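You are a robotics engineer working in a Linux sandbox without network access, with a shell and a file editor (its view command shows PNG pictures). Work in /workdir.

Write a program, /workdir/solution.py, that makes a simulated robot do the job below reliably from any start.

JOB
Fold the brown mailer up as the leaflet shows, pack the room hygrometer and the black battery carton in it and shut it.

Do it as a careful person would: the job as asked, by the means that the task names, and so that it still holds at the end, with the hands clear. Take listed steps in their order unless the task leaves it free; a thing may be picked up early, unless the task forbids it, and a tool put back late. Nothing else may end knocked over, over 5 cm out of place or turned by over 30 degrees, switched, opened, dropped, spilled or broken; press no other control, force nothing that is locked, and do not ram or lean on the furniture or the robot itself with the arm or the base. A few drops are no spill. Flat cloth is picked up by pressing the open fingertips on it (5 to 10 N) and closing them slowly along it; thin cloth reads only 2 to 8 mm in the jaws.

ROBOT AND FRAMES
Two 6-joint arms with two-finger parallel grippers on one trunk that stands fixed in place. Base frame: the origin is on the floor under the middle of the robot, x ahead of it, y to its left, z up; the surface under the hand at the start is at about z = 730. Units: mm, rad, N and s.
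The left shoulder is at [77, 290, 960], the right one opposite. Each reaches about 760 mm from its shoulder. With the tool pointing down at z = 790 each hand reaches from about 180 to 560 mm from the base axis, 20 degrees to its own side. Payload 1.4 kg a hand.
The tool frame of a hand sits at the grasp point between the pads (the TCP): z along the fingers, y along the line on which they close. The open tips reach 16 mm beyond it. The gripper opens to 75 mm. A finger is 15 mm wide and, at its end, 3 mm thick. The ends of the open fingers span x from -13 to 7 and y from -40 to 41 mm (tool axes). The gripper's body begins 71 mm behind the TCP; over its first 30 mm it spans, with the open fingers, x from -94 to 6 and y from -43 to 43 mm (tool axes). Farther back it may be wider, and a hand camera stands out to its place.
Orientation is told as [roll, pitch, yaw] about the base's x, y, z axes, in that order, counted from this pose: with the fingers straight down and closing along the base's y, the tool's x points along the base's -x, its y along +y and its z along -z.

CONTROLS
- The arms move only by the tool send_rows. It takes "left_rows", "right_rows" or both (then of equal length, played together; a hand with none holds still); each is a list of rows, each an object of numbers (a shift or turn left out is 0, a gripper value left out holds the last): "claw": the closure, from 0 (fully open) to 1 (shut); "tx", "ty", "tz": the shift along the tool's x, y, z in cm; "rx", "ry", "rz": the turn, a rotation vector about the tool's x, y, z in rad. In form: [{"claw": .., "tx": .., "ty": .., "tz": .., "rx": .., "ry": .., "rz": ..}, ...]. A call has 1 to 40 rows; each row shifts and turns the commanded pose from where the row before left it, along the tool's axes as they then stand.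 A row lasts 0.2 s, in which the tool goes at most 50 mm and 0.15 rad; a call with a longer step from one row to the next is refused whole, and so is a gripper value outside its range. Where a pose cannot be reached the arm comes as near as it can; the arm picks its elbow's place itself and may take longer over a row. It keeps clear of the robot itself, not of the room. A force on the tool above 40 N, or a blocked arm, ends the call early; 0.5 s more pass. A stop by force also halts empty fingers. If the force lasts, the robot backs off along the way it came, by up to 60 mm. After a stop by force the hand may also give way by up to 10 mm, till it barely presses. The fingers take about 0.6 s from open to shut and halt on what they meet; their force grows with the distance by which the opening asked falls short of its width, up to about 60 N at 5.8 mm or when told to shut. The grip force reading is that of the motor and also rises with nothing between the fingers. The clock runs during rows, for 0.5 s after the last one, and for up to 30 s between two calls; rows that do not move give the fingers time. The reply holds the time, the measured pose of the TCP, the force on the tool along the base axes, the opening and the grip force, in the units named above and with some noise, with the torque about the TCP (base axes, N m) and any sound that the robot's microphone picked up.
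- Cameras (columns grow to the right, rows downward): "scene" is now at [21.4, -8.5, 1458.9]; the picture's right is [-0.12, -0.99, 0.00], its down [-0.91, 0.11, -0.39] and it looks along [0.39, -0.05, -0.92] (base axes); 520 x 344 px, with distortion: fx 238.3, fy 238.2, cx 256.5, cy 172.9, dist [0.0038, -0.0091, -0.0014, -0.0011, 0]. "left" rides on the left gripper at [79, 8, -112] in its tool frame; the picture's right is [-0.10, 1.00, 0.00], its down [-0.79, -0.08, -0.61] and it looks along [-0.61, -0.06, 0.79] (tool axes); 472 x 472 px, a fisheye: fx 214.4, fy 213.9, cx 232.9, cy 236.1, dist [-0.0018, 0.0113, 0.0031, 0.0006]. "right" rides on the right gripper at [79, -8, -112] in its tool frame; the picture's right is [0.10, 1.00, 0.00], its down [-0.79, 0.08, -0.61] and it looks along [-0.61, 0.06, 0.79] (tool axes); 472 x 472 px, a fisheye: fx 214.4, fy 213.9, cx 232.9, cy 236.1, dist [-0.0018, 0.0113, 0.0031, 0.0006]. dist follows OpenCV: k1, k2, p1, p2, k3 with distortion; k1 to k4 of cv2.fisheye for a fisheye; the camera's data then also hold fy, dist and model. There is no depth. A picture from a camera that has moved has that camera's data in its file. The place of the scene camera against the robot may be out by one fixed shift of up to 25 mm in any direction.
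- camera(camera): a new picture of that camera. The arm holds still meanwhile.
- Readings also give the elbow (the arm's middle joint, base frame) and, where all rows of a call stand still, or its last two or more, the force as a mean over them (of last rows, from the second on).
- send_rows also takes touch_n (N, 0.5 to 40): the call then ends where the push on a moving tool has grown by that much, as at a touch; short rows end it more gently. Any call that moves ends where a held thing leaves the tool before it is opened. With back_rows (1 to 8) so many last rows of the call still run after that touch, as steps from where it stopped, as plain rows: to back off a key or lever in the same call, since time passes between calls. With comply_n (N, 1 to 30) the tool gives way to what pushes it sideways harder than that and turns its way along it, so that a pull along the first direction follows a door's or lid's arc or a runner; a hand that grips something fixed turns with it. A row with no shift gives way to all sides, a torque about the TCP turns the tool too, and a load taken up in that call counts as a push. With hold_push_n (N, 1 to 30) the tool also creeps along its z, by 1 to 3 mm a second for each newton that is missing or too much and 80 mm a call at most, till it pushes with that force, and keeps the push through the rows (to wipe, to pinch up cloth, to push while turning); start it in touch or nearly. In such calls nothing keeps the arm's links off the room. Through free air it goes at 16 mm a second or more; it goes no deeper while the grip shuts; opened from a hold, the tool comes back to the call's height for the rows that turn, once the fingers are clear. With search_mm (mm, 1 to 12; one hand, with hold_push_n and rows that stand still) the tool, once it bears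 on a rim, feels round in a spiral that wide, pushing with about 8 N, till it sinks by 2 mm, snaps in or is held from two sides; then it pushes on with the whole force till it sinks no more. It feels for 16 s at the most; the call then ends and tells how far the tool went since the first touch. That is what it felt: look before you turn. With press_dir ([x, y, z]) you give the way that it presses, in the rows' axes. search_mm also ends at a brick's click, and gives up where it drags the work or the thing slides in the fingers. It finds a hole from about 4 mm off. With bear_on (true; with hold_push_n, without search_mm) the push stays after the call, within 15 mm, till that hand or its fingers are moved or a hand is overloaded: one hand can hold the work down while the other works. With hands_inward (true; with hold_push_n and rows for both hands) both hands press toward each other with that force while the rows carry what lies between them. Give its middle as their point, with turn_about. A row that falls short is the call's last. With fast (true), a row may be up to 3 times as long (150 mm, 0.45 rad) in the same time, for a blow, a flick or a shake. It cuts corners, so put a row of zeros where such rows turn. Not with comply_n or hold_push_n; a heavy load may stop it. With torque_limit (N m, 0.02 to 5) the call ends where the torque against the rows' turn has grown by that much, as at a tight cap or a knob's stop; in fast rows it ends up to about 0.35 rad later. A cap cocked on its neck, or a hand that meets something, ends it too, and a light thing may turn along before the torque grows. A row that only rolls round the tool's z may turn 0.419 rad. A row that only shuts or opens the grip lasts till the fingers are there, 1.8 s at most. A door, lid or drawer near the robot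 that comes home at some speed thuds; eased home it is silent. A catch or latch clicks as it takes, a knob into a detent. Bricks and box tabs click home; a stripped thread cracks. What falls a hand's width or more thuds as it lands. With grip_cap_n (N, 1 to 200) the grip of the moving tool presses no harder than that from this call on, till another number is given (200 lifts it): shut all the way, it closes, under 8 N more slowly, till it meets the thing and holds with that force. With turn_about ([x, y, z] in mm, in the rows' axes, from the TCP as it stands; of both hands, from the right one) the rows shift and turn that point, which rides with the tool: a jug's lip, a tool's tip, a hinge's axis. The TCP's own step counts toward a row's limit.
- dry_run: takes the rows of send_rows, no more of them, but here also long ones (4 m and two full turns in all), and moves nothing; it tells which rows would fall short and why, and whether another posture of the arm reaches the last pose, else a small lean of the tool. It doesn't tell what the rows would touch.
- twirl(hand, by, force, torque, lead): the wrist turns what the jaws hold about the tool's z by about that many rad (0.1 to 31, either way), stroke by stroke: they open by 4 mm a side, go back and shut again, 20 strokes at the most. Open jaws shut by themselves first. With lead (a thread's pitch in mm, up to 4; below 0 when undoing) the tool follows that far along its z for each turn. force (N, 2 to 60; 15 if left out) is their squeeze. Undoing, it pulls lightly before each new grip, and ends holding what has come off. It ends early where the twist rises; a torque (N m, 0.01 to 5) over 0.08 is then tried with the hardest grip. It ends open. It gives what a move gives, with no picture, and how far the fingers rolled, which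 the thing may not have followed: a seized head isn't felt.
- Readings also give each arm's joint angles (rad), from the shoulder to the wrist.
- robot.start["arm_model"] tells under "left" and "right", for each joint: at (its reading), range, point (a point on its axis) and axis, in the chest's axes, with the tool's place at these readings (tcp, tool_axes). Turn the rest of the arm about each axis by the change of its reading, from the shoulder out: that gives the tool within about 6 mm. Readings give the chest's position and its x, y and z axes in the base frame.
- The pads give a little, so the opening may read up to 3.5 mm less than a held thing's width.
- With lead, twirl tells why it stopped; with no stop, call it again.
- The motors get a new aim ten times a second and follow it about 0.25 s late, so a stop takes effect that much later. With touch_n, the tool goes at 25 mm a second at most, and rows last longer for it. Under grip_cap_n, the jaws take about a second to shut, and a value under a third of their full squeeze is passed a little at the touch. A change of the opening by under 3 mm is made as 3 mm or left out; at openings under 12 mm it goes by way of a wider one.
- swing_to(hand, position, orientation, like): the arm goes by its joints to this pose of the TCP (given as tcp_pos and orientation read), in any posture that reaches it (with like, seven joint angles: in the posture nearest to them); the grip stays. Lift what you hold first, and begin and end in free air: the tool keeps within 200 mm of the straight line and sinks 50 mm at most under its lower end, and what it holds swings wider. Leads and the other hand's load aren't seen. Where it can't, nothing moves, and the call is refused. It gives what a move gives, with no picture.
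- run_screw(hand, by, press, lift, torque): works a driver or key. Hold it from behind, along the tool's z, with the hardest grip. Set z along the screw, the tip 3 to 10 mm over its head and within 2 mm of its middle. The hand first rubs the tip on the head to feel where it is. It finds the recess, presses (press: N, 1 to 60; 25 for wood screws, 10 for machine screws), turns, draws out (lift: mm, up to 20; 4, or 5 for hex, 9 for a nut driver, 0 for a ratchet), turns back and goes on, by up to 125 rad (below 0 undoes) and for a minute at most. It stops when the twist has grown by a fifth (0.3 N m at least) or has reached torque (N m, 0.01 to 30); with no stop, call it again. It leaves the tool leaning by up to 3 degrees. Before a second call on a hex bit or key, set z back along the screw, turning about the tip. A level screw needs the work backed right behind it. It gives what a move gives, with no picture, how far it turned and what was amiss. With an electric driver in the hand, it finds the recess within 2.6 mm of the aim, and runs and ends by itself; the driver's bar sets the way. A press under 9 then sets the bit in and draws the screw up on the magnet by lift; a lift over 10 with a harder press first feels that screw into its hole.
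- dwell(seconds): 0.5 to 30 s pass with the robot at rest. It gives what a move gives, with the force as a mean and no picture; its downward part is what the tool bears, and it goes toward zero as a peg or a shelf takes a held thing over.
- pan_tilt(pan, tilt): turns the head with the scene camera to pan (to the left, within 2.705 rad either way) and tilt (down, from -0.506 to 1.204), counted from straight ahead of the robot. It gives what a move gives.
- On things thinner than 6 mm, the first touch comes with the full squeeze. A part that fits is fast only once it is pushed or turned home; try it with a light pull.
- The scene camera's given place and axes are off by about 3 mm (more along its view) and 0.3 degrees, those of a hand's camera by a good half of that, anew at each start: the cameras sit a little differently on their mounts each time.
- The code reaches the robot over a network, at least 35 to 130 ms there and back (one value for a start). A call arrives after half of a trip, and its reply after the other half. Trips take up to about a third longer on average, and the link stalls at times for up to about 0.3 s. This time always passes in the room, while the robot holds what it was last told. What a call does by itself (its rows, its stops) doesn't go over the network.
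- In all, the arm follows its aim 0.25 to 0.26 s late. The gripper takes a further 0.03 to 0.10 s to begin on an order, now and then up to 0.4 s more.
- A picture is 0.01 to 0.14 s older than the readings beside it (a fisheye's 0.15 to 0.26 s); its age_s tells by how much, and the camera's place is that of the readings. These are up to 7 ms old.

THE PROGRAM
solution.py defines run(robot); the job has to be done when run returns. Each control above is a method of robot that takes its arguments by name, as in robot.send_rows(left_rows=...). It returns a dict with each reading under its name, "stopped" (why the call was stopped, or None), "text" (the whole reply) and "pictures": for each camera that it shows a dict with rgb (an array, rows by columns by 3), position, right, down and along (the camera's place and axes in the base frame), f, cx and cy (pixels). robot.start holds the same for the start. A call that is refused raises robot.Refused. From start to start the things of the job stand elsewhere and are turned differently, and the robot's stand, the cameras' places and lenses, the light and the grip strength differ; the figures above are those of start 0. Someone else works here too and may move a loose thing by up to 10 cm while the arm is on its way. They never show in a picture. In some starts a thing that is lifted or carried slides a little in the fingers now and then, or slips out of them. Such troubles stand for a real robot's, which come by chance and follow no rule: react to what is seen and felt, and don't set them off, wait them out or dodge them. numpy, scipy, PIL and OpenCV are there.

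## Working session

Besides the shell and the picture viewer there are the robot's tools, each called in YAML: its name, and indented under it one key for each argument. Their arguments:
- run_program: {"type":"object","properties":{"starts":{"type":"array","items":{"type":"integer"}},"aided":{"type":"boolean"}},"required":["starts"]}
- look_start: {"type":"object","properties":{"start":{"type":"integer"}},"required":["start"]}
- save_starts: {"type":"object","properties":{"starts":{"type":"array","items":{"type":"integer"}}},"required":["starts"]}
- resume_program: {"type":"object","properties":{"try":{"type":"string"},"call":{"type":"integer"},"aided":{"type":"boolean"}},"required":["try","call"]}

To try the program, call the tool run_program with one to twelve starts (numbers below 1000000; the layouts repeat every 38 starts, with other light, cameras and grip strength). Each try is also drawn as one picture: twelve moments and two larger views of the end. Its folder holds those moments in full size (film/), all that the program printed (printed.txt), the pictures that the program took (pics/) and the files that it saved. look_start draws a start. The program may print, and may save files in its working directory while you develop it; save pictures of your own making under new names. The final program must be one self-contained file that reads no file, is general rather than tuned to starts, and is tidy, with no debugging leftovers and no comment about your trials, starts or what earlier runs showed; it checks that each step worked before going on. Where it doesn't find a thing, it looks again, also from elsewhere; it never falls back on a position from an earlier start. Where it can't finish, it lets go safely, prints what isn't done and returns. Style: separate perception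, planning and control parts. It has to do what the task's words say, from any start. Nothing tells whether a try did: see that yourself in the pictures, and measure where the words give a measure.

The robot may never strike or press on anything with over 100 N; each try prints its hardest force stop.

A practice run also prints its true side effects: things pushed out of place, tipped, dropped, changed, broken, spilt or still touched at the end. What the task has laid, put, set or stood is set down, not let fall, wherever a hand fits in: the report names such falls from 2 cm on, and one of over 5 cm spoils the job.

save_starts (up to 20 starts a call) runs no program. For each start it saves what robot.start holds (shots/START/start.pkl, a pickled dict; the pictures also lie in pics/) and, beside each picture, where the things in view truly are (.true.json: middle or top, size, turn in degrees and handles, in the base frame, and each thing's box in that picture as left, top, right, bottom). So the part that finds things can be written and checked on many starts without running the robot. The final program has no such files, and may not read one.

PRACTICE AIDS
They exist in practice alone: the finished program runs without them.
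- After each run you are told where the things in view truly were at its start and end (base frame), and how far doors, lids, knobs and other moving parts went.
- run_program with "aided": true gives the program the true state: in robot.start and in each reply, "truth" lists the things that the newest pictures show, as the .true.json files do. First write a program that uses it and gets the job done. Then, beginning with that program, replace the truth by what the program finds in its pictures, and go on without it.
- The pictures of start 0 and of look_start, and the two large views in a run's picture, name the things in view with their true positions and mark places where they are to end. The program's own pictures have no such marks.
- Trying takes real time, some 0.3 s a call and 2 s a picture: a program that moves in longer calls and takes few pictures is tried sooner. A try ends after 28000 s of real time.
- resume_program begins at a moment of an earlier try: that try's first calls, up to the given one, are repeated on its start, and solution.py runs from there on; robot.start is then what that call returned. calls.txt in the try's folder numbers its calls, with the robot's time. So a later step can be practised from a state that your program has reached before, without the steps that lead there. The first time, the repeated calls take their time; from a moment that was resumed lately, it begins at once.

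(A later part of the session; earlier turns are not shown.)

```bash
cd /workdir; cat src/c_find.py src/e_control.py
```

```text
from b_fit import *

# ============================================================================================
# Perception: finding the blank, the items and the free table in a view from above
# ============================================================================================


WHOLE_TABLE = (100, -640, 2), 4, (190, 330)


class TopView:
    """A picture laid onto a level plane above the table, rows along x and columns along y. Its layers
    are the warmth, the greenness and the lightness of each cell, counted from the table's."""

    def __init__(self, camera, rgb, corner, cell, shape):
        self.corner, self.cell, self.eye = vec(*corner), cell, camera.position
        pixels = camera.project(grid(self.corner, cell * X, cell * Y, *shape))
        logs = np.log(sample(cv2.GaussianBlur(rgb.astype(np.float32), (0, 0), 0.6), pixels) + 4)
        red, green, blue = logs.transpose(2, 0, 1)
        layers = np.dstack([red - blue, green - (red + blue) / 2, logs.mean(2)])
        lit = layers[layers[..., 2] >= np.percentile(layers[..., 2], 50)]
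        self.layers = layers - np.median(lit[lit[:, 0] >= np.percentile(lit[:, 0], 40)], axis=0)

    def place(self, row, column):
        return self.corner[:2] + self.cell * vec(row, column)

    def cells(self, points):
        return (points - self.corner[:2]) / self.cell

    def bare(self):
        """Cells that have the colour of wood or card."""
        warmth, green, light = cv2.GaussianBlur(self.layers, (0, 0), 0.7).transpose(2, 0, 1)
        return (np.abs(warmth - 0.08) < 0.28) & (np.abs(green) < 0.12) & (light > -0.9)


def paint(image, outline, colour, cell):
    """Fills an outline, given in mm from the image's middle."""
    corners = np.round((np.array(outline)[:, ::-1] / cell + len(image) // 2) * 16).astype(np.int32)
    return cv2.fillPoly(image, [corners], colour, cv2.LINE_AA, 4)


def flat_turn(angle):
    return about(UP, angle)[:2, :2]


def placed(points, place):
    return points @ flat_turn(place[2]).T + place[:2]


def blank_guesses(top, count=4):
    """Likely poses (x, y, yaw) of the flat blank: it is darker than the table, its creases more so."""
    bare = cv2.erode(top.bare().astype(np.float32), np.ones((3, 3)))
    light = top.layers[..., 2]
    local = cv2.GaussianBlur(light * bare, (0, 0), 10 / top.cell) / (cv2.GaussianBlur(bare, (0, 0), 10 / top.cell) + 1e-3)
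    detail, size, found = np.tanh((light - local) / 0.04) * bare, 2 * int(350 / top.cell) + 1, []
    for yaw in range(-180, 180, 3):
        drawing = np.zeros((size, size), np.uint8)
        for _, outline in PANELS.values():
            paint(drawing, np.array(outline) @ flat_turn(yaw).T, 200, top.cell)
        for name in FOLDS:
            outline = PANELS[name][1]
            paint(drawing, np.array([outline[0], outline[-1]]) @ flat_turn(yaw).T, 255, top.cell)
        shade = -drawing.astype(np.float32)
        kernel = cv2.GaussianBlur(shade, (0, 0), 2.5 / top.cell) - cv2.GaussianBlur(shade, (0, 0), 10 / top.cell)
        match = cv2.filter2D(detail, -1, kernel, borderType=cv2.BORDER_CONSTANT)
        found.append((match.max(), *top.place(*np.unravel_index(match.argmax(), match.shape)), yaw))
    guesses = []
    for _, x, y, yaw in sorted(found, reverse=True):
        if all(np.hypot(x - a, y - b) > 30 or abs(wrapped(yaw - c)) > 10 for a, b, c in guesses):
            guesses.append((x, y, yaw))
    return guesses[:count]


class Item:
    """A thing to pack: its size, its colour and the printed patch on its face, as top view layers."""

    WEIGHTS = np.float32([1, 2.5, 0.35])

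    def __init__(self, name, size, colour, patch, patch_colour):
        self.name, self.size, self.colour, self.patch, self.patch_colour = name, size, colour, patch, patch_colour

    def corners(self, spot):
        return placed(np.array([(-0.5, -0.5), (0.5, -0.5), (0.5, 0.5), (-0.5, 0.5)]) * self.size[:2], spot)

    def drawing(self, yaw, skew, cell):
        """The item from above; skew is how far its foot seems to lie from its top."""
        def corners(half, low, high):
            return np.array([(-half, low), (half, low), (half, high), (-half, high)]) @ flat_turn(yaw).T

        def cover(outline):
            return paint(np.zeros((size, size), np.uint8), outline, 255, cell)[..., None] / np.float32(255)

        size, (width, length, _) = 2 * int(62 / cell) + 1, self.size
        face = corners(width / 2 - cell / 2, cell / 2 - length / 2, length / 2 - cell / 2)
        whole = cv2.convexHull(np.float32([*face, *(face + skew)]))[:, 0]
        image = cover(whole) * np.float32(self.colour)
        image += cover(corners(*self.patch)) * (np.float32(self.patch_colour) - np.float32(self.colour))
        return cv2.GaussianBlur(image * self.WEIGHTS, (0, 0), 2 / cell)

    def shows_print(self, top, spot):
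        """Whether the patch's hue differs from the rest of the face as it should."""
        def hue(along):
            points = placed(np.array([(a, b) for a in range(-16, 17, 4) for b in along]), spot)
            return np.median(sample(np.float32(top.layers[..., :2]), top.cells(points)[None, :, ::-1])[0], axis=0)

        _, low, high = self.patch
        wanted = (vec(*self.patch_colour) - self.colour)[:2]
        return (hue(range(low + 3, high - 2, 3)) - hue(range(3 - self.size[1] // 2, low - 2, 3))) @ wanted > 0.2 * wanted @ wanted

    def find(self, top, yaws):
        """The best match (x, y, yaw) in a top view at the height of the item's face, or None."""
        middle = top.place(*(vec(*top.layers.shape[:2]) / 2))
        skew = (top.eye[:2] - middle) * self.size[2] / top.eye[2]
        image = np.clip(top.layers, (-0.5, -0.2, -1), (0.7, 0.2, 0.4)).astype(np.float32) * self.WEIGHTS
        size = len(self.drawing(0, skew, top.cell))
        window = cv2.getStructuringElement(cv2.MORPH_ELLIPSE, (size, size)).astype(np.float32)
        window /= window.sum()
        variance = (cv2.filter2D(image**2, -1, window) - cv2.filter2D(image, -1, window) ** 2).sum(2)
        matches = []
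        for yaw in yaws:
            drawing = self.drawing(yaw, skew, top.cell)
            drawing -= (drawing * window[..., None]).sum((0, 1))
            kernel = drawing * window[..., None] / np.sqrt((drawing**2 * window[..., None]).sum())
            match = sum(cv2.filter2D(image[..., k], -1, kernel[..., k]) for k in range(3)) / np.sqrt(variance + 0.004)
            matches.append((match.max(), *top.place(*np.unravel_index(match.argmax(), match.shape)), yaw))
        spots = [vec(*spot) for score, *spot in sorted(matches, reverse=True) if score > 0.45]
        return next((spot for spot in spots if self.shows_print(top, spot)), None)


HYGROMETER = Item("room hygrometer", (54, 78, 20), (-0.42, -0.07, 0.2), (21, -12, 33), (-0.42, 0.06, -0.1))
CARTON = Item("black battery carton", (52, 60, 17), (-0.45, -0.08, -0.8), (25, 13, 29), (0.6, 0.04, -0.25))


class Table:
    """The table's front edge, and how far each spot lies from anything that stands on the table.
    What covers much of the view from above counts as tall."""

    def __init__(self, top, outline, items):
        self.top = top
        bare = cv2.morphologyEx(top.bare().astype(np.uint8), cv2.MORPH_CLOSE, np.ones((2, 2)))
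        labels = cv2.connectedComponents(cv2.morphologyEx(bare, cv2.MORPH_OPEN, np.ones((3, 3))))[1]
        free = np.uint8(labels == 1 + np.bincount(labels.ravel(), minlength=2)[1:].argmax())
        middle = free[:, free.shape[1] // 3:-free.shape[1] // 3]
        first = int((middle.mean(1) > 0.5).argmax())
        self.edge = min(top.place(first, 0)[0], outline[:, 0].min() + 15)
        free[:first + 4] = 1
        tall = cv2.morphologyEx(1 - free, cv2.MORPH_OPEN, np.ones((int(85 / top.cell),) * 2))
        tall[:first + int(200 / top.cell)] = 0
        for corners in items:
            cv2.fillPoly(free, [np.int32(np.round(top.cells(corners)[:, ::-1]))], 0)
        inside, outside, aloof = (top.cell * cv2.distanceTransform(mask, cv2.DIST_L2, 5) for mask in (free, 1 - free, 1 - tall))
        self.distances = {False: inside - outside, True: aloof}

    def room(self, points, tall=False):
        distance = self.distances[tall]
        cells = np.clip(np.round(self.top.cells(points)).astype(int), 0, np.array(distance.shape) - 1)
        return distance[cells[..., 0], cells[..., 1]]
from d_plan import *

# ============================================================================================
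# Control: keyframes in the box frame, played on soft joints
# ============================================================================================

JOINT_STIFFNESS = vec(78, 75, 75, 15, 13, 10)
PARKED = {hand: vec(270, 480 * side, 970) for hand, side in SIDE.items()}


class Trouble(Exception):
    """A step did not go as planned."""


def joint_play(points):
    """The dead band of each joint; the shoulder's grows with the lever of the arm's weight."""
    return vec(0.003, 0.003 + norm((points[4] - points[1])[:2]) / 22000, 0.012, 0.011, 0.010, 0.010)


class Arm:
    """What one arm has been told. Its command leads the wanted joint angles by the bend that the
    wanted force causes and by the friction's dead band, and it keeps off the trunk."""

    def __init__(self, hand, reply):
        self.hand, self.gap, self.tip = hand, OPEN, TIP
        self.restart(*read_pose(reply, hand))

    def restart(self, p, axes):
        self.command = p, axes
        self.q = self.wanted = self.loaded = solve_joints(self.hand, p, axes)
        self.drift, self.bias, self.force = np.zeros(6), np.zeros(6), NO_FORCE

    def lead(self, q, force, tip):
        p, axes, points, joints = chain(self.hand, q)
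        loaded = q + self.bias + np.cross(joints, p + axes @ tip - points) @ force / 1000 / JOINT_STIFFNESS
        self.drift = np.clip(self.drift + (loaded - self.loaded) / 0.002, -1, 1)
        self.wanted, self.loaded, self.force, self.tip = q, loaded, force, tip
        p, axes = chain(self.hand, np.clip(loaded + self.drift * joint_play(points), JOINT_LOW + 0.01, JOINT_HIGH - 0.01))[:2]
        for _ in range(3):
            gap, away = trunk_gap(self.hand, p, axes)
            p = p + away * max(0, 3 - gap)
        return p, axes

    def rows_needed(self, p, axes):
        return max(norm(p - self.command[0]) / 49, norm(rotvec_of(self.command[1].T @ axes)) / 0.147)

    def rows_to(self, p, axes, gap, count):
        start, start_axes = self.command
        spin, rows = rotvec_of(start_axes.T @ axes) / count, []
        for k in range(count):
            shift = (start_axes @ turn(spin * k)).T @ (p - start) / count / 10
            rows.append(dict(zip(("tx", "ty", "tz", "rx", "ry", "rz", "claw"), map(float, [*shift, *spin, np.clip(1 - gap / OPEN, 0, 1)]))))
        self.command, self.gap = (p, axes), gap
        return rows


class Rig:
    """The robot, with what is believed about it and about the box."""

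    def __init__(self, robot):
        self.robot, self.reply, self.belief = robot, robot.start, Belief()
        self.arms = {hand: Arm(hand, robot.start) for hand in SIDE}
        self.clicks, self.strength, self.overview, self.first_seen = 0, 0.0, None, None
        self.laden = None

    def in_box(self, hand, q, tip):
        p, axes = self.belief.true_pose(hand, q)
        return self.belief.axes.T @ (p + axes @ tip - self.belief.origin), self.belief.axes.T @ axes

    def where(self, hand, tip=None):
        arm = self.arms[hand]
        return self.in_box(hand, arm.q, arm.tip if tip is None else tip)

    def aim(self, hand, tip=None):
        arm = self.arms[hand]
        return self.in_box(hand, arm.wanted, arm.tip if tip is None else tip)

    def gap(self, hand):
        return self.reply[hand + "_finger_gap"]

    def height(self, hand):
        return self.reply[hand + "_tcp_pos"][2]

    def squeeze(self, hand):
        return self.reply[hand + "_finger_force"]

    def force(self, hand):
        """The force that the hand has been told to push with."""
        return self.belief.axes.T @ self.arms[hand].force

    def torque(self, hand):
        return self.belief.axes.T @ self.reply[hand + "_wrist_torque"]

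    def joints(self, hand, p, axes, tip=TIP):
        axes = self.belief.axes @ axes
        return self.belief.joints_for(hand, self.belief.origin + self.belief.axes @ p - axes @ tip, axes,
                                      self.arms[hand].wanted)

    def joints_near(self, hand, p, axes, tip, q):
        """Joint angles within the limits and off the trunk that bring the tip to p, with the tool a little tilted."""
        def miss(q):
            there, turned_axes = self.in_box(hand, q, tip)
            crowding = max(0, 5 - trunk_gap(hand, *chain(hand, q)[:2])[0])
            return np.r_[there - p, 30 * rotvec_of(axes.T @ turned_axes), crowding]

        low, high = self.belief.limits(hand) + vec(0.02, -0.02)[:, None]
        best = least_squares(miss, np.clip(q, low, high), bounds=(low, high), max_nfev=25)
        if norm(best.fun[:3]) > 4 or norm(best.fun[3:6]) > 30 * rad(20):
            raise Trouble(f"the {hand} hand cannot reach far enough")
        return best.x

    def reaches(self, hand, key, margin=0.04):
        tip = self.arms[hand].tip if key.tip is None else key.tip
        return bool(joint_margin(self.joints(hand, key.p, key.axes, tip), self.belief.limits(hand)) > margin)

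    def plan(self, hand, keys):
        """One state of the arm for each row: joints, force, tip and gap."""
        arm, states = self.arms[hand], []
        q, force, tip, gap = arm.wanted, arm.force, arm.tip, arm.gap

        def reach(p, axes):
            joints = self.joints(hand, p, axes, tip)
            if joint_margin(joints, self.belief.limits(hand)) > 0.02 and trunk_gap(hand, *chain(hand, joints)[:2])[0] > 0:
                return joints
            return self.joints_near(hand, p, axes, tip, q if joints is None else joints)

        for key in keys:
            tip = tip if key.tip is None else vec(*key.tip)
            p, axes = self.in_box(hand, q, tip)
            shift = np.zeros(3) if key.p is None else vec(*key.p) - p
            spin = np.zeros(3) if key.axes is None else rotvec_of(axes.T @ key.axes)
            push = np.zeros(3) if key.force is None else self.belief.axes @ vec(*key.force) - force
            widen = 0 if key.gap is None else key.gap - gap
            stride = reach(p + shift, axes @ turn(spin)) - q
            count = key.rows or int(np.ceil(max(0.1, norm(shift) / (35 if key.swing else key.pace), norm(spin) / 0.12,
                                                norm(push) / 5, np.abs(stride).max() / 0.12)))
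            for t in np.arange(1, count + 1) / count:
                joints = q + stride * t if key.swing else reach(p + shift * t, axes @ turn(spin * t))
                states.append((joints, force + push * t, tip, gap + widen * t))
            q, force, gap = q + stride, force + push, gap + widen
        return states

    def play(self, keys, rest=1, carrying=False, **options):
        """Plays keyframes for one or both hands, then rests for some rows. Card that slides in the
        jaws ends a call early, and so does a jolt. Unless something is being carried, the rest is then
        played on; after a stop by force only once, and only if the hands are still on their way."""
        plans = {hand: self.plan(hand, keys[hand]) for hand in keys}
        swinging = [hand for hand in keys if any(key.swing for key in keys[hand])]
        for hand in swinging:
            self.arms[hand].bias, self.belief.residue[hand] = np.zeros(6), np.zeros(6)
        k, length, least, jolts = 0, max(map(len, plans.values())) + rest, 1, int(not swinging)
        while k < length:
            rows, played = {hand: [] for hand in plans}, []
            while k < length and len(played) < 32:
                states = {hand: plan[min(k, len(plan) - 1)] for hand, plan in plans.items()}
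                goals = {hand: self.arms[hand].lead(*states[hand][:3]) for hand in plans}
                count = int(np.ceil(max(least, *(self.arms[hand].rows_needed(*goals[hand]) for hand in plans))))
                for hand in plans:
                    rows[hand] += self.arms[hand].rows_to(*goals[hand], states[hand][3], count)
                k, least = k + 1, 1
                played += [k] * count
            stop = self.send(rows, options)
            if not stop:
                continue
            for hand, arm in self.arms.items():
                if hand in keys or self.reply["stopped"]:
                    arm.command = read_pose(self.reply, hand)
            row = re.search(r"row (\d+)", stop)
            k = min(played[min(int(row[1]), len(played)) - 1] if row else k, length - 1)
            astray = max(norm(chain(hand, plan[min(k, len(plan) - 1)][0])[0] - self.arms[hand].command[0])
                         for hand, plan in plans.items())
            slid = "left the tool" in stop
            if carrying or not (slid or row and jolts and astray < 20):
                for hand in keys:
                    self.arms[hand].restart(*read_pose(self.reply, hand))
                raise Trouble(stop)
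            least, jolts, options = 4, jolts - (not slid), {}
            plans = {hand: plans.get(hand) or self.plan(hand, [Key()]) for hand in SIDE}

    def send(self, rows, options):
        """Returns why the rows were cut short, if they were."""
        self.read(self.robot.send_rows(**{hand + "_rows": rows[hand] for hand in rows}, **options))
        return self.reply["stopped"] or ("a pose was out of reach" if "out of reach" in self.reply["text"] else None)

    def read(self, reply):
        self.reply = reply
        self.clicks += len(re.findall(r"heard:.*click", reply["text"]))
        self.strength = max(self.strength, *map(self.squeeze, SIDE))
        for hand, arm in self.arms.items():
            q = solve_joints(hand, *read_pose(reply, hand))
            arm.q = arm.wanted if q is None else q

    def move(self, hand, *keys, **options):
        self.play({hand: keys}, **options)

    def trim(self, hand, *keys, **options):
        """Moves on from rest in free air, making up for what the arm now lags."""
        arm = self.arms[hand]
        arm.bias = arm.bias + 0.7 * np.clip(arm.wanted - arm.q, -0.02, 0.02)
        self.move(hand, *(keys or [Key()]), **options)

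    def follow(self, hand, key, **options):
        """Like trim, under load: it also makes up for what the load bends the arm."""
        arm = self.arms[hand]
        arm.bias = np.clip(arm.bias + 0.8 * (arm.wanted - arm.q), -0.16, 0.16)
        self.move(hand, key, **options)

    def park(self, *hands):
        """Swings hands out to the sides, where they hide nothing and are in nobody's way."""
        box, keys = self.belief.axes, {}
        for hand in hands:
            p, axes = self.aim(hand, TIP)
            aside = Key(at(hand, 250, min(p[1], -10), max(p[2], 110)), axes, tip=TIP)
            keys[hand] = [hover(box.T @ (PARKED[hand] - self.belief.origin), box.T @ TOOL_DOWN)]
            if self.belief.folds["B"] > 30 and abs(p[0]) < 250 and self.reaches(hand, aside):
                keys[hand].insert(0, aside)
        self.play(keys)

    def home(self, hand):
        """Parks a hand by the robot's own swing, which also tells where its command stands."""
        self.read(self.robot.swing_to(hand=hand, position=PARKED[hand].tolist(), orientation=[0, 0, 0]))
        self.arms[hand].restart(*(read_pose(self.reply, hand) if self.reply["stopped"] else (PARKED[hand], TOOL_DOWN)))

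    def picture(self, name):
        return self.robot.camera(camera=name)["pictures"][name]

    def view(self, name, picture):
        if name not in SIDE:
            return View(picture)
        tcp, axes = read_pose(self.reply, name)
        mount = self.belief.mount
        if mount[name] is None and self.gap(name) > OPEN - 0.6:
            mount[name] = mount_offset(picture, tcp, axes)
        return View(picture, tcp, 0.0 if mount[name] is None else axes @ mount[name])

    def look(self, name, guesses=({},), picture=None, places=None):
        """Updates the belief from a picture, trying each guess at the folds and at the box's place."""
        view = self.view(name, picture or self.picture(name))
        q = self.arms[name].q if name in SIDE else None
        noise = 0.3 if q is None else 1 + norm(self.arms[name].force) / 10
        return self.belief.update(name, view, q, noise, guesses, places or [self.belief.place])

    def see(self, hand, guesses=({},)):
        """Looks with a hand's camera; where the box is not as believed, searches ever farther."""
        picture = self.picture(hand)
        fit = self.look(hand, guesses, picture)
        if not fit:
            self.belief.disturb(12, 4)
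            fit = self.look(hand, guesses, picture)
        if not fit:
            afar = self.search(guesses)
            fit = self.look(hand, guesses, picture) or afar
        return fit

    def search(self, guesses=({},)):
        """Finds the box again with the scene camera."""
        picture, here = self.picture("scene"), self.belief.place
        self.belief.disturb(20, 7)
        around = [here + vec(x, y, yaw) for x in range(-100, 101, 50) for y in range(-100, 101, 50) for yaw in (-15, 0, 15)]
        fit = self.look("scene", guesses, picture) or self.look("scene", guesses[:1], picture, around)
        if not fit:
            raise Trouble("the mailer was not found")
        return fit

    def approach(self, hand, key, *before, guesses=({},)):
        """Swings to a pose in free air and looks from there; follows the box if it has been moved."""
        for _ in range(3):
            self.move(hand, *before, key)
            self.see(hand, guesses)
            if norm(self.where(hand)[0] - key.p) < 20:
                return
            before = ()

    def top_view(self, name, picture, corner, cell, shape):
        if name in SIDE:
            view, error = self.view(name, picture), self.belief.arm_error(name, self.arms[name].q)
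        else:
            view, error = View(picture), self.belief.mean[self.belief.ERROR[name]]
        return TopView(view.placed(vec(0, 0, 0, *error)), view.rgb, corner, cell, shape)

    def table(self):
        return Table(self.top_view("scene", self.overview, *WHOLE_TABLE), *self.first_seen)
```

```bash
cd /workdir; cat src/d_plan.py
```

```text
from c_find import *

# ============================================================================================
# Planning: hand poses in the box frame, and where on the table the box should lie
# ============================================================================================

OPEN = 75.0
UPRIGHT = 88.0
PINCH_U, FRONT_LEVER = 84.0, 50.0
TIP = vec(1, 0, 16)
NO_FORCE = np.zeros(3)
TRUNK_X, TRUNK_Z = 156.0, (798.0, 857.0)
HAND_BALLS = np.array([(x, side * y, z, radius) for side in (-1, 1) for x, y, z, radius in (
    (0, 37, 1, 18), (0, 46, -27, 17), (-29, 36, -30, 25), (-87, 54, -63, 18), (-56, 43, -57, 29), (0, 52, -58, 21),
    (-81, 33, -94, 12))] + [(96, 2, -122, 14), (93, 20, -102, 4), (84, 2, -137, 11), (94, 20, -126, 12),
                            (-44, 0, -141, 36), (-44, 0, -175, 34)], float)


class Key:
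    """A keyframe: the tool's point `tip` at p with these axes, pushing with `force`, the jaws at `gap`.
    What is left out stays. The way there is straight, or by the joints with swing."""

    def __init__(self, p=None, axes=None, force=None, gap=None, tip=None, rows=None, pace=20, swing=False):
        self.p, self.axes, self.force, self.gap, self.tip = p, axes, force, gap, tip
        self.rows, self.pace, self.swing = rows, pace, swing


def hover(p, axes, tip=TIP):
    """A pose in free air with the jaws open."""
    return Key(p, axes, NO_FORCE, OPEN, tip, swing=True)


def at(hand, u, v, z):
    """A point on this hand's side of the box."""
    return vec(-SIDE[hand] * u, v, z)


def sided(hand, yaw, out=0.0, lean_v=0.0):
    """Like tool, mirrored for the left hand; out leans the hand away from the middle of the box."""
    return tool(-SIDE[hand] * yaw, SIDE[hand] * out, lean_v)


def finger(axes, gap, toward, x=5):
    """The end of the finger that lies toward a direction, as a point of the tool."""
    return vec(x, np.sign(axes[:, 1] @ toward) * gap / 2, 16)


def turned(p, axes, pivot, rotation, force=None):
    return Key(pivot + rotation @ (p - pivot), rotation @ axes, force)


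def push_on(name, folds, angle, u, v):
    """The point behind a panel at this fold angle where a fingertip pushes it, and the push's way."""
    folds = {**folds, name: angle}
    return on_panel(name, folds, u, v, -4.5), panel_frames(folds)[0][INDEX[name]][:, 2]


def front_point(u, height, angle, off=0.0):
    return on_panel("F", {"F": angle}, u, -HALF_WIDTH - height, off)


def pinch_axes(hand, lean, out=30):
    """The jaws across the front wall's free edge, leaning toward the lid."""
    return about(-X, lean) @ sided(hand, 90, out)


def front_grip(hand, v=-HALF_WIDTH, z=28):
    return Key(at(hand, 72, v, z), sided(hand, 90, 28), tip=TIP)


def pin_key(hand):
    return Key(at(hand, 90, 92, CARD), sided(hand, 90, 20), tip=TIP)


def front_push_key(hand, angle, force=0.0):
    """The near fingertip of the open jaws behind the front wall, at the end pushing mostly down."""
    axes, way = sided(hand, 90, 26), about(-X, angle + 12) @ UP
    return Key(front_point(-68 * SIDE[hand], FRONT_LEVER, angle, -CARD / 2), axes, force * way, OPEN, finger(axes, OPEN, -Y, 6), rows=3)


def front_ear_key(hand, folds, angle, force=0.0, height=22):
    p, way = push_on(hand[0] + "fe", folds, angle, *at(hand, EAR_U + 45, -HALF_WIDTH - height, 0)[:2])
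    return Key(p, sided(hand, np.interp(angle, (0, 180), (-55, 90)), 22), force * way, tip=TIP)


def back_ear_key(hand, folds, angle, force=0.0):
    p, way = push_on(hand[0] + "be", folds, angle, *at(hand, EAR_U + 40, HALF_WIDTH + 25, 0)[:2])
    return Key(p, sided(hand, 0, np.interp(angle, (90, 170), (48, 25)), np.interp(angle, (60, 150), (18, 0))), force * way, tip=TIP)


def back_ear_grip(hand, folds, lean):
    p = on_panel(hand[0] + "be", folds, *at(hand, EAR_U + 42, HALF_WIDTH + 24, 0)[:2])
    return Key(p, sided(hand, 0, -3, lean), tip=vec(-2, 0, 6))


def side_view(hand):
    """A pose from which the hand's camera looks along the front and the back wall."""
    return hover(at(hand, 160, -20, 120), sided(hand, 90, 28))


def wall_grip(hand, v=-8.0, z=14.0):
    return Key(at(hand, 104.5, v, z), sided(hand, 0, 0, 21), tip=TIP)


def side_wall(hand, *angles):
    """The three creases of a side wall at these angles."""
    return dict(zip((hand[0] + part for part in "oti"), angles))


def rolled_folds(hand, angle):
    """A side wall when its inner wall has turned by this angle."""
    outer, top = np.interp(angle, (0, 50, 104), (0, 36, 90)), np.interp(angle, (0, 50, 104, 195, 270), (0, 7, 7, 95, 90))
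    return side_wall(hand, outer, top, angle - outer - top)


def roll_key(hand, angle):
    """The inner finger rolls the side wall over the ears; in the end the outer finger backs it."""
    folds, name = rolled_folds(hand, angle), hand[0] + "i"
    p, way = on_panel(name, folds, *at(hand, 226, -8, 0)[:2], -1.4), panel_frames(folds)[0][INDEX[name]][:, 2]
    gap, out = np.interp(angle, (50, 110, 150), (0, 64, OPEN)), 45
    if angle >= 170:
        span = at(hand, 110, -8, 18) - p
        gap, out = min(OPEN, norm(span)), deg(np.arctan2(-span[2], abs(span[0]))) * np.interp(angle, (235, 265), (1, 0))
    force = np.interp(angle, (0, 100, 125, 180, 240), (1, 2, 4, 5, 0))
    return Key(p, sided(hand, 0, out, 21), force * way, gap, vec(0, -SIDE[hand] * gap / 2, 16), rows=3)


def prop_key(hand, angle, force=0.0):
    """The outer finger behind the outer wall; the inner finger is high over a wall that is partly rolled."""
    p, way = push_on(hand[0] + "o", {}, angle, *at(hand, HALF_LENGTH + 50, -8, 0)[:2])
    return Key(p + 3 * way, sided(hand, 0, 60, 15), force * way, OPEN, vec(0, SIDE[hand] * OPEN / 2, 16), rows=3)


def curl_key(hand, angle):
    """The outer finger keeps the outer wall upright while the inner finger turns the inner wall to this angle."""
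    outer = at(hand, 109, -8, np.interp(angle, (180, 260), (44, 22)))
    span = outer - at(hand, 105 + 40 * np.cos(rad(angle)), -8, 70 + 40 * np.sin(rad(angle)))
    gap, out = norm(span), deg(np.arctan2(-span[2], abs(span[0]))) * np.interp(angle, (235, 265), (1, 0))
    force = at(hand, -4, 0, np.interp(angle, (180, 210), (0, -2)))
    return Key(outer, sided(hand, 0, out, 21), force, gap, vec(0, SIDE[hand] * gap / 2, 16), rows=3)


def set_down_key(hand, out, z, length=70):
    """The hand over the place in the box for an item of this length."""
    return Key(at(hand, 76 - length / 2, -7, z), sided(hand, 90, out, 6), tip=TIP)


def lid_grip(hand, folds):
    return Key(on_panel("L", folds, *at(hand, 62, 241, 0)[:2]), sided(hand, 90, 45), tip=TIP)


def wing_key(hand, folds, angle, force=0.0):
    name, spot = hand[0] + "w", at(hand, WING_U + 42, 214, 0)[:2]
    p, way = push_on(name, folds, angle, *spot)[0], push_on(name, folds, angle - 10, *spot)[1]
    axes = sided(hand, np.interp(angle, (0, 60, 170), (70, 60, 0)), np.interp(angle, (0, 90, 170), (45, 40, 15)),
                 np.interp(angle, (60, 160), (0, 48)))
    return Key(p, axes, force * way, tip=TIP)


def wing_angle(hand, folds, p):
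    """The angle of a wing that a fingertip at p backs."""
    turns, shifts = panel_frames(folds)
    u, _, inward = turns[INDEX["L"]].T @ (p - shifts[INDEX["L"]])
    return wrapped(deg(np.arctan2(inward, -SIDE[hand] * u - WING_U)) - 90) + 96


def wing_grip(hand, folds):
    """The jaws on the low rim of a folded wing, where they are clear of the tuck flap."""
    name = hand[0] + "w"
    return Key(on_panel(name, {**folds, name: 90}, *at(hand, WING_U + 32, 172, 0)[:2]), sided(hand, 0, 0, 70), tip=TIP)


def wing_hover(hand, folds, aside=0):
    key = wing_grip(hand, folds)
    return hover(key.p - 44 * key.axes[:, 2] + at(hand, aside, 0, 12), key.axes)


def tuck_point(lid, tuck, u, out, off=-CARD / 2):
    """A point on the tuck flap, so far out from its crease; the lid's angle counts from upright."""
    return on_panel("T", {"B": 90, "L": lid, "T": tuck}, u, HALF_WIDTH + WALL + LID + out, off)


def crease_key(hand, lid, tuck, gap=0.0):
    """The tuck flap in the jaws, turned about its crease."""
    p = tuck_point(lid, tuck, -60 * SIDE[hand], 30, 0)
    return Key(p, about(X, lid + tuck) @ sided(hand, 90, 48), gap=gap, tip=vec(5, 0, 16))


def wedge_key(hand, lid, tuck, lean, slack=0.0, force=0.0):
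    """One fingertip on the tuck flap; the other is `slack` behind the lid."""
    upright, p = sided(hand, 90, np.interp(lid, (20, 70), (45, 25))), tuck_point(lid, tuck, 0, 40)
    across, behind = about(X, lean) @ Y, about(X, lid) @ Y
    gap = min(OPEN, (tuck_point(lid, 0, 0, 0) - p) @ behind / (across @ behind) + slack)
    return Key(p, about(X, lean) @ upright, -force * UP, gap, finger(upright, gap, -Y), rows=2)


def outline_points(names, step=15):
    """Points along the outlines of these panels as they lie flat."""
    outlines = [np.array(PANELS[name][1], float) for name in names]
    return np.concatenate([np.linspace(a, b, int(norm(b - a) / step) + 2)
                           for outline in outlines for a, b in zip(outline, np.roll(outline, 1, 0))])


BLANK = outline_points(NAMES)
SIDE_WALLS = outline_points(["base", "lo", "li", "ro", "ri"])
BOX_AND_WINGS = np.r_[outline_points(["base"]), [(-152, HALF_WIDTH), (152, HALF_WIDTH)]]


def hand_balls(hand, tcp, axes):
    return tcp + HAND_BALLS[:, :3] @ (axes * vec(1, SIDE[hand], 1)).T, HAND_BALLS[:, 3]


def trunk_gap(hand, tcp, axes):
    """How much nearer to the trunk the robot would let its hand come, and the way away from it."""
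    centres, radii = hand_balls(hand, tcp, axes)
    away = (centres - np.clip(centres, (0, 0, TRUNK_Z[0]), (TRUNK_X, 0, TRUNK_Z[1]))) * vec(1, 0, 1)
    depth = np.minimum(TRUNK_X - centres[:, 0], TRUNK_Z[1] - centres[:, 2]) * ~away.any(1)
    gaps = norm(away, axis=1) - depth - radii
    return gaps.min(), unit(away[gaps.argmin()] + 1e-3 * X)


def ease(belief, place, hand, key):
    """How far a pose is from the arm's limits and from the trunk, in mm, with the box at this place."""
    box = about(UP, place[2])
    axes = box @ key.axes
    tcp = vec(*place[:2], TABLE_Z) + box @ key.p - axes @ key.tip
    q = solve_joints(hand, tcp, axes)
    q = None if q is None else belief.joints_for(hand, tcp, axes, q)
    if q is None:
        return -100.0
    return min(200 * joint_margin(q, belief.limits(hand)), trunk_gap(hand, *chain(hand, q)[:2])[0])


class Needs:
    """What a step asks of the box's place: poses within easy reach, room around the footprint
    and the wrists, and the table under the points that are pressed on."""

    def __init__(self, poses, footprint, pressed, room=20.0, skew=45):
        self.poses, self.footprint, self.pressed, self.room = poses, footprint, np.array(pressed, float), room
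        self.yaws = range(-90 - skew, -89 + skew, 5)
        self.wrists = np.array([(key.p - key.axes @ (key.tip + WRIST))[:2] for _, key in poses])

    def table_cost(self, table, place, least_room=-np.inf):
        room = max(table.room(placed(self.footprint, place)).min(), least_room)
        overhang = table.edge + 12 - placed(self.pressed, place)[:, 0].min()
        crowding = 115 - table.room(placed(self.wrists, place), tall=True).min()
        return 12 * max(0, 1 - room / self.room) + 1.5 * max(0, 4 - room) + 2 * max(0, overhang) + max(0, crowding)

    def reach_cost(self, belief, place):
        least = min(ease(belief, place, hand, key) for hand, key in self.poses)
        return 0.6 * max(0, 30 - least) + 3 * max(0, 10 - least)

    def cost_here(self, table, belief):
        """The flat blank fits where it lies already, however tightly."""
        least_room = 12 if self.footprint is BLANK else -np.inf
        return self.table_cost(table, belief.place, least_room) + self.reach_cost(belief, belief.place)

    def best_place(self, table, belief):
        """The cost and the place (x, y, yaw) of the best choice; near and square places are preferred."""
        here, choices = belief.place, []
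        for place in (vec(x, y, yaw) for x in range(280, 450, 10) for y in range(-140, 141, 20) for yaw in self.yaws):
            effort = 0.02 * norm(place[:2] - here[:2]) + 0.04 * abs(wrapped(place[2] - here[2])) + 0.1 * abs(place[2] + 90)
            choices.append((effort + self.table_cost(table, place), place))
        best = np.inf, here
        for cost, place in sorted(choices, key=lambda choice: choice[0]):
            if cost >= best[0]:
                break
            best = min(best, (cost + self.reach_cost(belief, place), place), key=lambda choice: choice[0])
        return best


def strokes_toward(table, here, goal, most):
    """The cheapest ends for one drag that turns the blank by so many degrees at most, with their costs."""
    spin = wrapped(goal[2] - here[2])
    share = min(1, most / max(abs(spin), 1))
    end = here + share * vec(*(goal - here)[:2], spin)

    def cost(shift):
        rooms = [table.room(placed(BLANK, here + t * (end + shift - here))).min() for t in (0.25, 0.5, 0.75, 1)]
        return 0.05 * norm(shift) + sum(max(0, 15 - room) for room in rooms) + (share < 1) * (4 + 0.15 * (45 - most))

    shifts = [vec(x, y, 0) for x in range(-60, 61, 20) for y in range(-80, 81, 20)] if share < 1 else [np.zeros(3)]
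    return sorted(((cost(shift), end + shift) for shift in shifts), key=lambda stroke: stroke[0])[:8]


class Nook:
    """A corner in the flat blank's rim: a fingertip's spot on the table, the way in, and the degrees
    by which a push may stray from that way."""

    def __init__(self, u, v, way, stray):
        self.spot, self.way, self.stray = vec(u, v, 0), unit(vec(*way, 0)), stray

    def miss(self, other):
        return max(0, deg(np.arccos(self.way @ unit(other.spot - self.spot))) - self.stray + 10)


NOOKS = [Nook(0, -128, (0, 1), 45)] + [nook for s in (-1, 1) for nook in (
    Nook(174 * s, -70, (-s, 1), 45), Nook(174 * s, 70, (-s, -1), 45), Nook(128 * s, 137, (-s, -0.35), 70),
    Nook(101 * s, 258, (-s, -0.7), 35))]


def drag_grips(belief, table, end):
    """For each hand a nook and its axes, so that the two can take the blank between them to the end place.
    Fingers that point away from the robot would dig in as they go."""
    places = belief.place, end
    square = about(UP, -90 - places[0][2] - wrapped(end[2] - places[0][2]) / 2)

    def option(hand, nook):
        spots, choices = np.array([placed(nook.spot[:2] - 10 * nook.way[:2], place) for place in places]), []
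        for lean in (-10, -2, 6, 14):
            axes = square @ sided(hand, 45, 4, lean)
            least = min(ease(belief, place, hand, Key(nook.spot + z * UP, axes, tip=TIP)) for place in places for z in (0, 70))
            merit = min(least, table.room(spots).min(), spots[:, 0].min() - table.edge, 30) - 0.5 * (lean + 10)
            choices.append((merit, nook, axes, spots))
        return max(choices, key=lambda choice: choice[0])

    def merit(left, right):
        apart = (left[3] - right[3])[:, 1].min() - 190
        return min(left[0], right[0], apart / 2) - 0.5 * max(left[1].miss(right[1]), right[1].miss(left[1]))

    nooks = [nook for nook in NOOKS if nook.spot[1] > 0 or belief.folds["F"] < 5]
    lefts, rights = ([option(hand, nook) for nook in nooks] for hand in SIDE)
    pair = max(((left, right) for left in lefts for right in rights if left[1] is not right[1]), key=lambda pair: merit(*pair))
    return merit(*pair), {hand: choice[1:3] for hand, choice in zip(SIDE, pair)}


def next_drag(belief, table, goal):
    """The grips and the end place of the next drag toward a goal: a long one if the hands are at ease in it."""
    strokes = [stroke for most in (45, 30, 15) for stroke in strokes_toward(table, belief.place, goal, most)]
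    best = np.inf, None, None
    for cost, end in sorted(strokes, key=lambda stroke: stroke[0]):
        if cost < best[0]:
            merit, grips = drag_grips(belief, table, end)
            best = min(best, (cost + 0.5 * max(0, 20 - merit), grips, end), key=lambda choice: choice[0])
    return best[1:]


def slide_keys(belief, place, p, axes, push=NO_FORCE, friction=0.0):
    """Takes a hand along with the box to a place, keeping up its push and overcoming its friction."""
    shift, spin = belief.axes.T @ vec(*(place - belief.place)[:2], 0), wrapped(place[2] - belief.place[2])
    shares = np.linspace(0, 1, int(max(norm(shift) / 10, abs(spin) / 3)) + 2)
    turns = [about(UP, spin * share) for share in shares]
    path = [rotation @ p + shift * share for rotation, share in zip(turns, shares)]
    return [Key(b, rotation @ axes, rotation @ push + friction * unit(b - a), rows=1)
            for rotation, a, b in zip(turns[1:], path, path[1:])]


BASE_CORNERS = [(u, v) for u in (-HALF_LENGTH, HALF_LENGTH) for v in (-HALF_WIDTH, HALF_WIDTH)]
EARS_IN = dict(lfe=90, rfe=90, lbe=90, rbe=90)


def pinch_needs(hand):
    start, end = pinch_axes(hand, -4), pinch_axes(hand, 36)
    poses = [Key(at(hand, PINCH_U, -140, z), start, tip=finger(start, OPEN, -Y, 6)) for z in (0, 30)]
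    poses += [Key(front_point(PINCH_U * -SIDE[hand], 51, 130), end, tip=TIP), front_grip(hand, -92, 60)]
    return Needs([(hand, key) for key in poses], BLANK, [at(hand, PINCH_U, -144, 0)[:2]])


def ear_needs(hand):
    poses = [(OTHER[hand], front_grip(OTHER[hand], -76, 60)), (hand, front_ear_key(hand, {"F": 90}, -24)),
             (hand, hover(at(hand, 198, HALF_WIDTH + 25, 20), back_ear_key(hand, {}, 25).axes)), (hand, back_ear_key(hand, {}, 168))]
    return Needs(poses, BLANK, BASE_CORNERS)


def raise_needs():
    poses = []
    for hand in SIDE:
        grip = back_ear_grip(hand, EARS_IN, 4)
        raised = turned(grip.p, grip.axes, HALF_WIDTH * Y, about(X, 42))
        poses += [(hand, grip), (hand, Key(raised.p, raised.axes, tip=grip.tip))]
    return Needs(poses, BLANK, BASE_CORNERS)


def roll_needs():
    poses = [(hand, key) for hand in SIDE for key in (wall_grip(hand), *(roll_key(hand, a) for a in (20, 120, 200)))]
    return Needs(poses, np.r_[SIDE_WALLS, [(-90, 220), (90, 220)]], BASE_CORNERS, skew=10)


def shut_needs():
    folds = {"B": 90}
    poses = [(hand, key) for hand in SIDE for key in (
        wall_grip(hand), set_down_key(hand, 10, 100), lid_grip(hand, folds), wing_key(hand, folds, -25), wing_key(hand, folds, 170))]
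    poses += [("left", wing_hover("left", folds)), ("right", crease_key("right", 2, 76)),
              ("right", wedge_key("right", 0, 30, 0, OPEN)), ("right", wedge_key("right", 75, 120, 49))]
    return Needs(poses, BOX_AND_WINGS, BASE_CORNERS, room=80.0, skew=10)


def grasp_axes(hand, yaw, out):
    return about(UP, yaw + 90 * SIDE[hand]) @ sided(hand, 90, out)


def grasp_choice(belief, hand, item, spot):
    """For an item at spot (u, v, yaw): the tool's turn against it, its outward lean and the width gripped."""
    choices = []
    for spin in (0, 90, 180, 270):
        width = item.size[spin % 180 // 90]
        for out in (10, 0, 20, 30) if width < OPEN - 12 else ():
            axes = grasp_axes(hand, spot[2] + spin, out)
            keys = [Key(vec(*spot[:2], z), axes, tip=TIP) for z in (0, 70)]
            least = min(ease(belief, belief.place, hand, key) for key in keys)
            centres, radii = hand_balls(hand, keys[0].p - axes @ TIP, axes)
            room = (norm(centres[:, None, :2] - BOX_AND_WINGS[-2:], axis=2) - radii[:, None]).min()
            choices.append((min(least, 40) + min(room, 25) - 0.4 * abs(out - 10) - 0.8 * width, spin, out, width))
    return max(choices)[1:]


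def lies_inside(item, spot):
    """Whether an item at spot (u, v, yaw) lies in the box, clear of where the wings and the tuck flap go."""
    return bool((np.abs(item.corners(spot) - vec(0, 6)) < vec(92, 64)).all())
```

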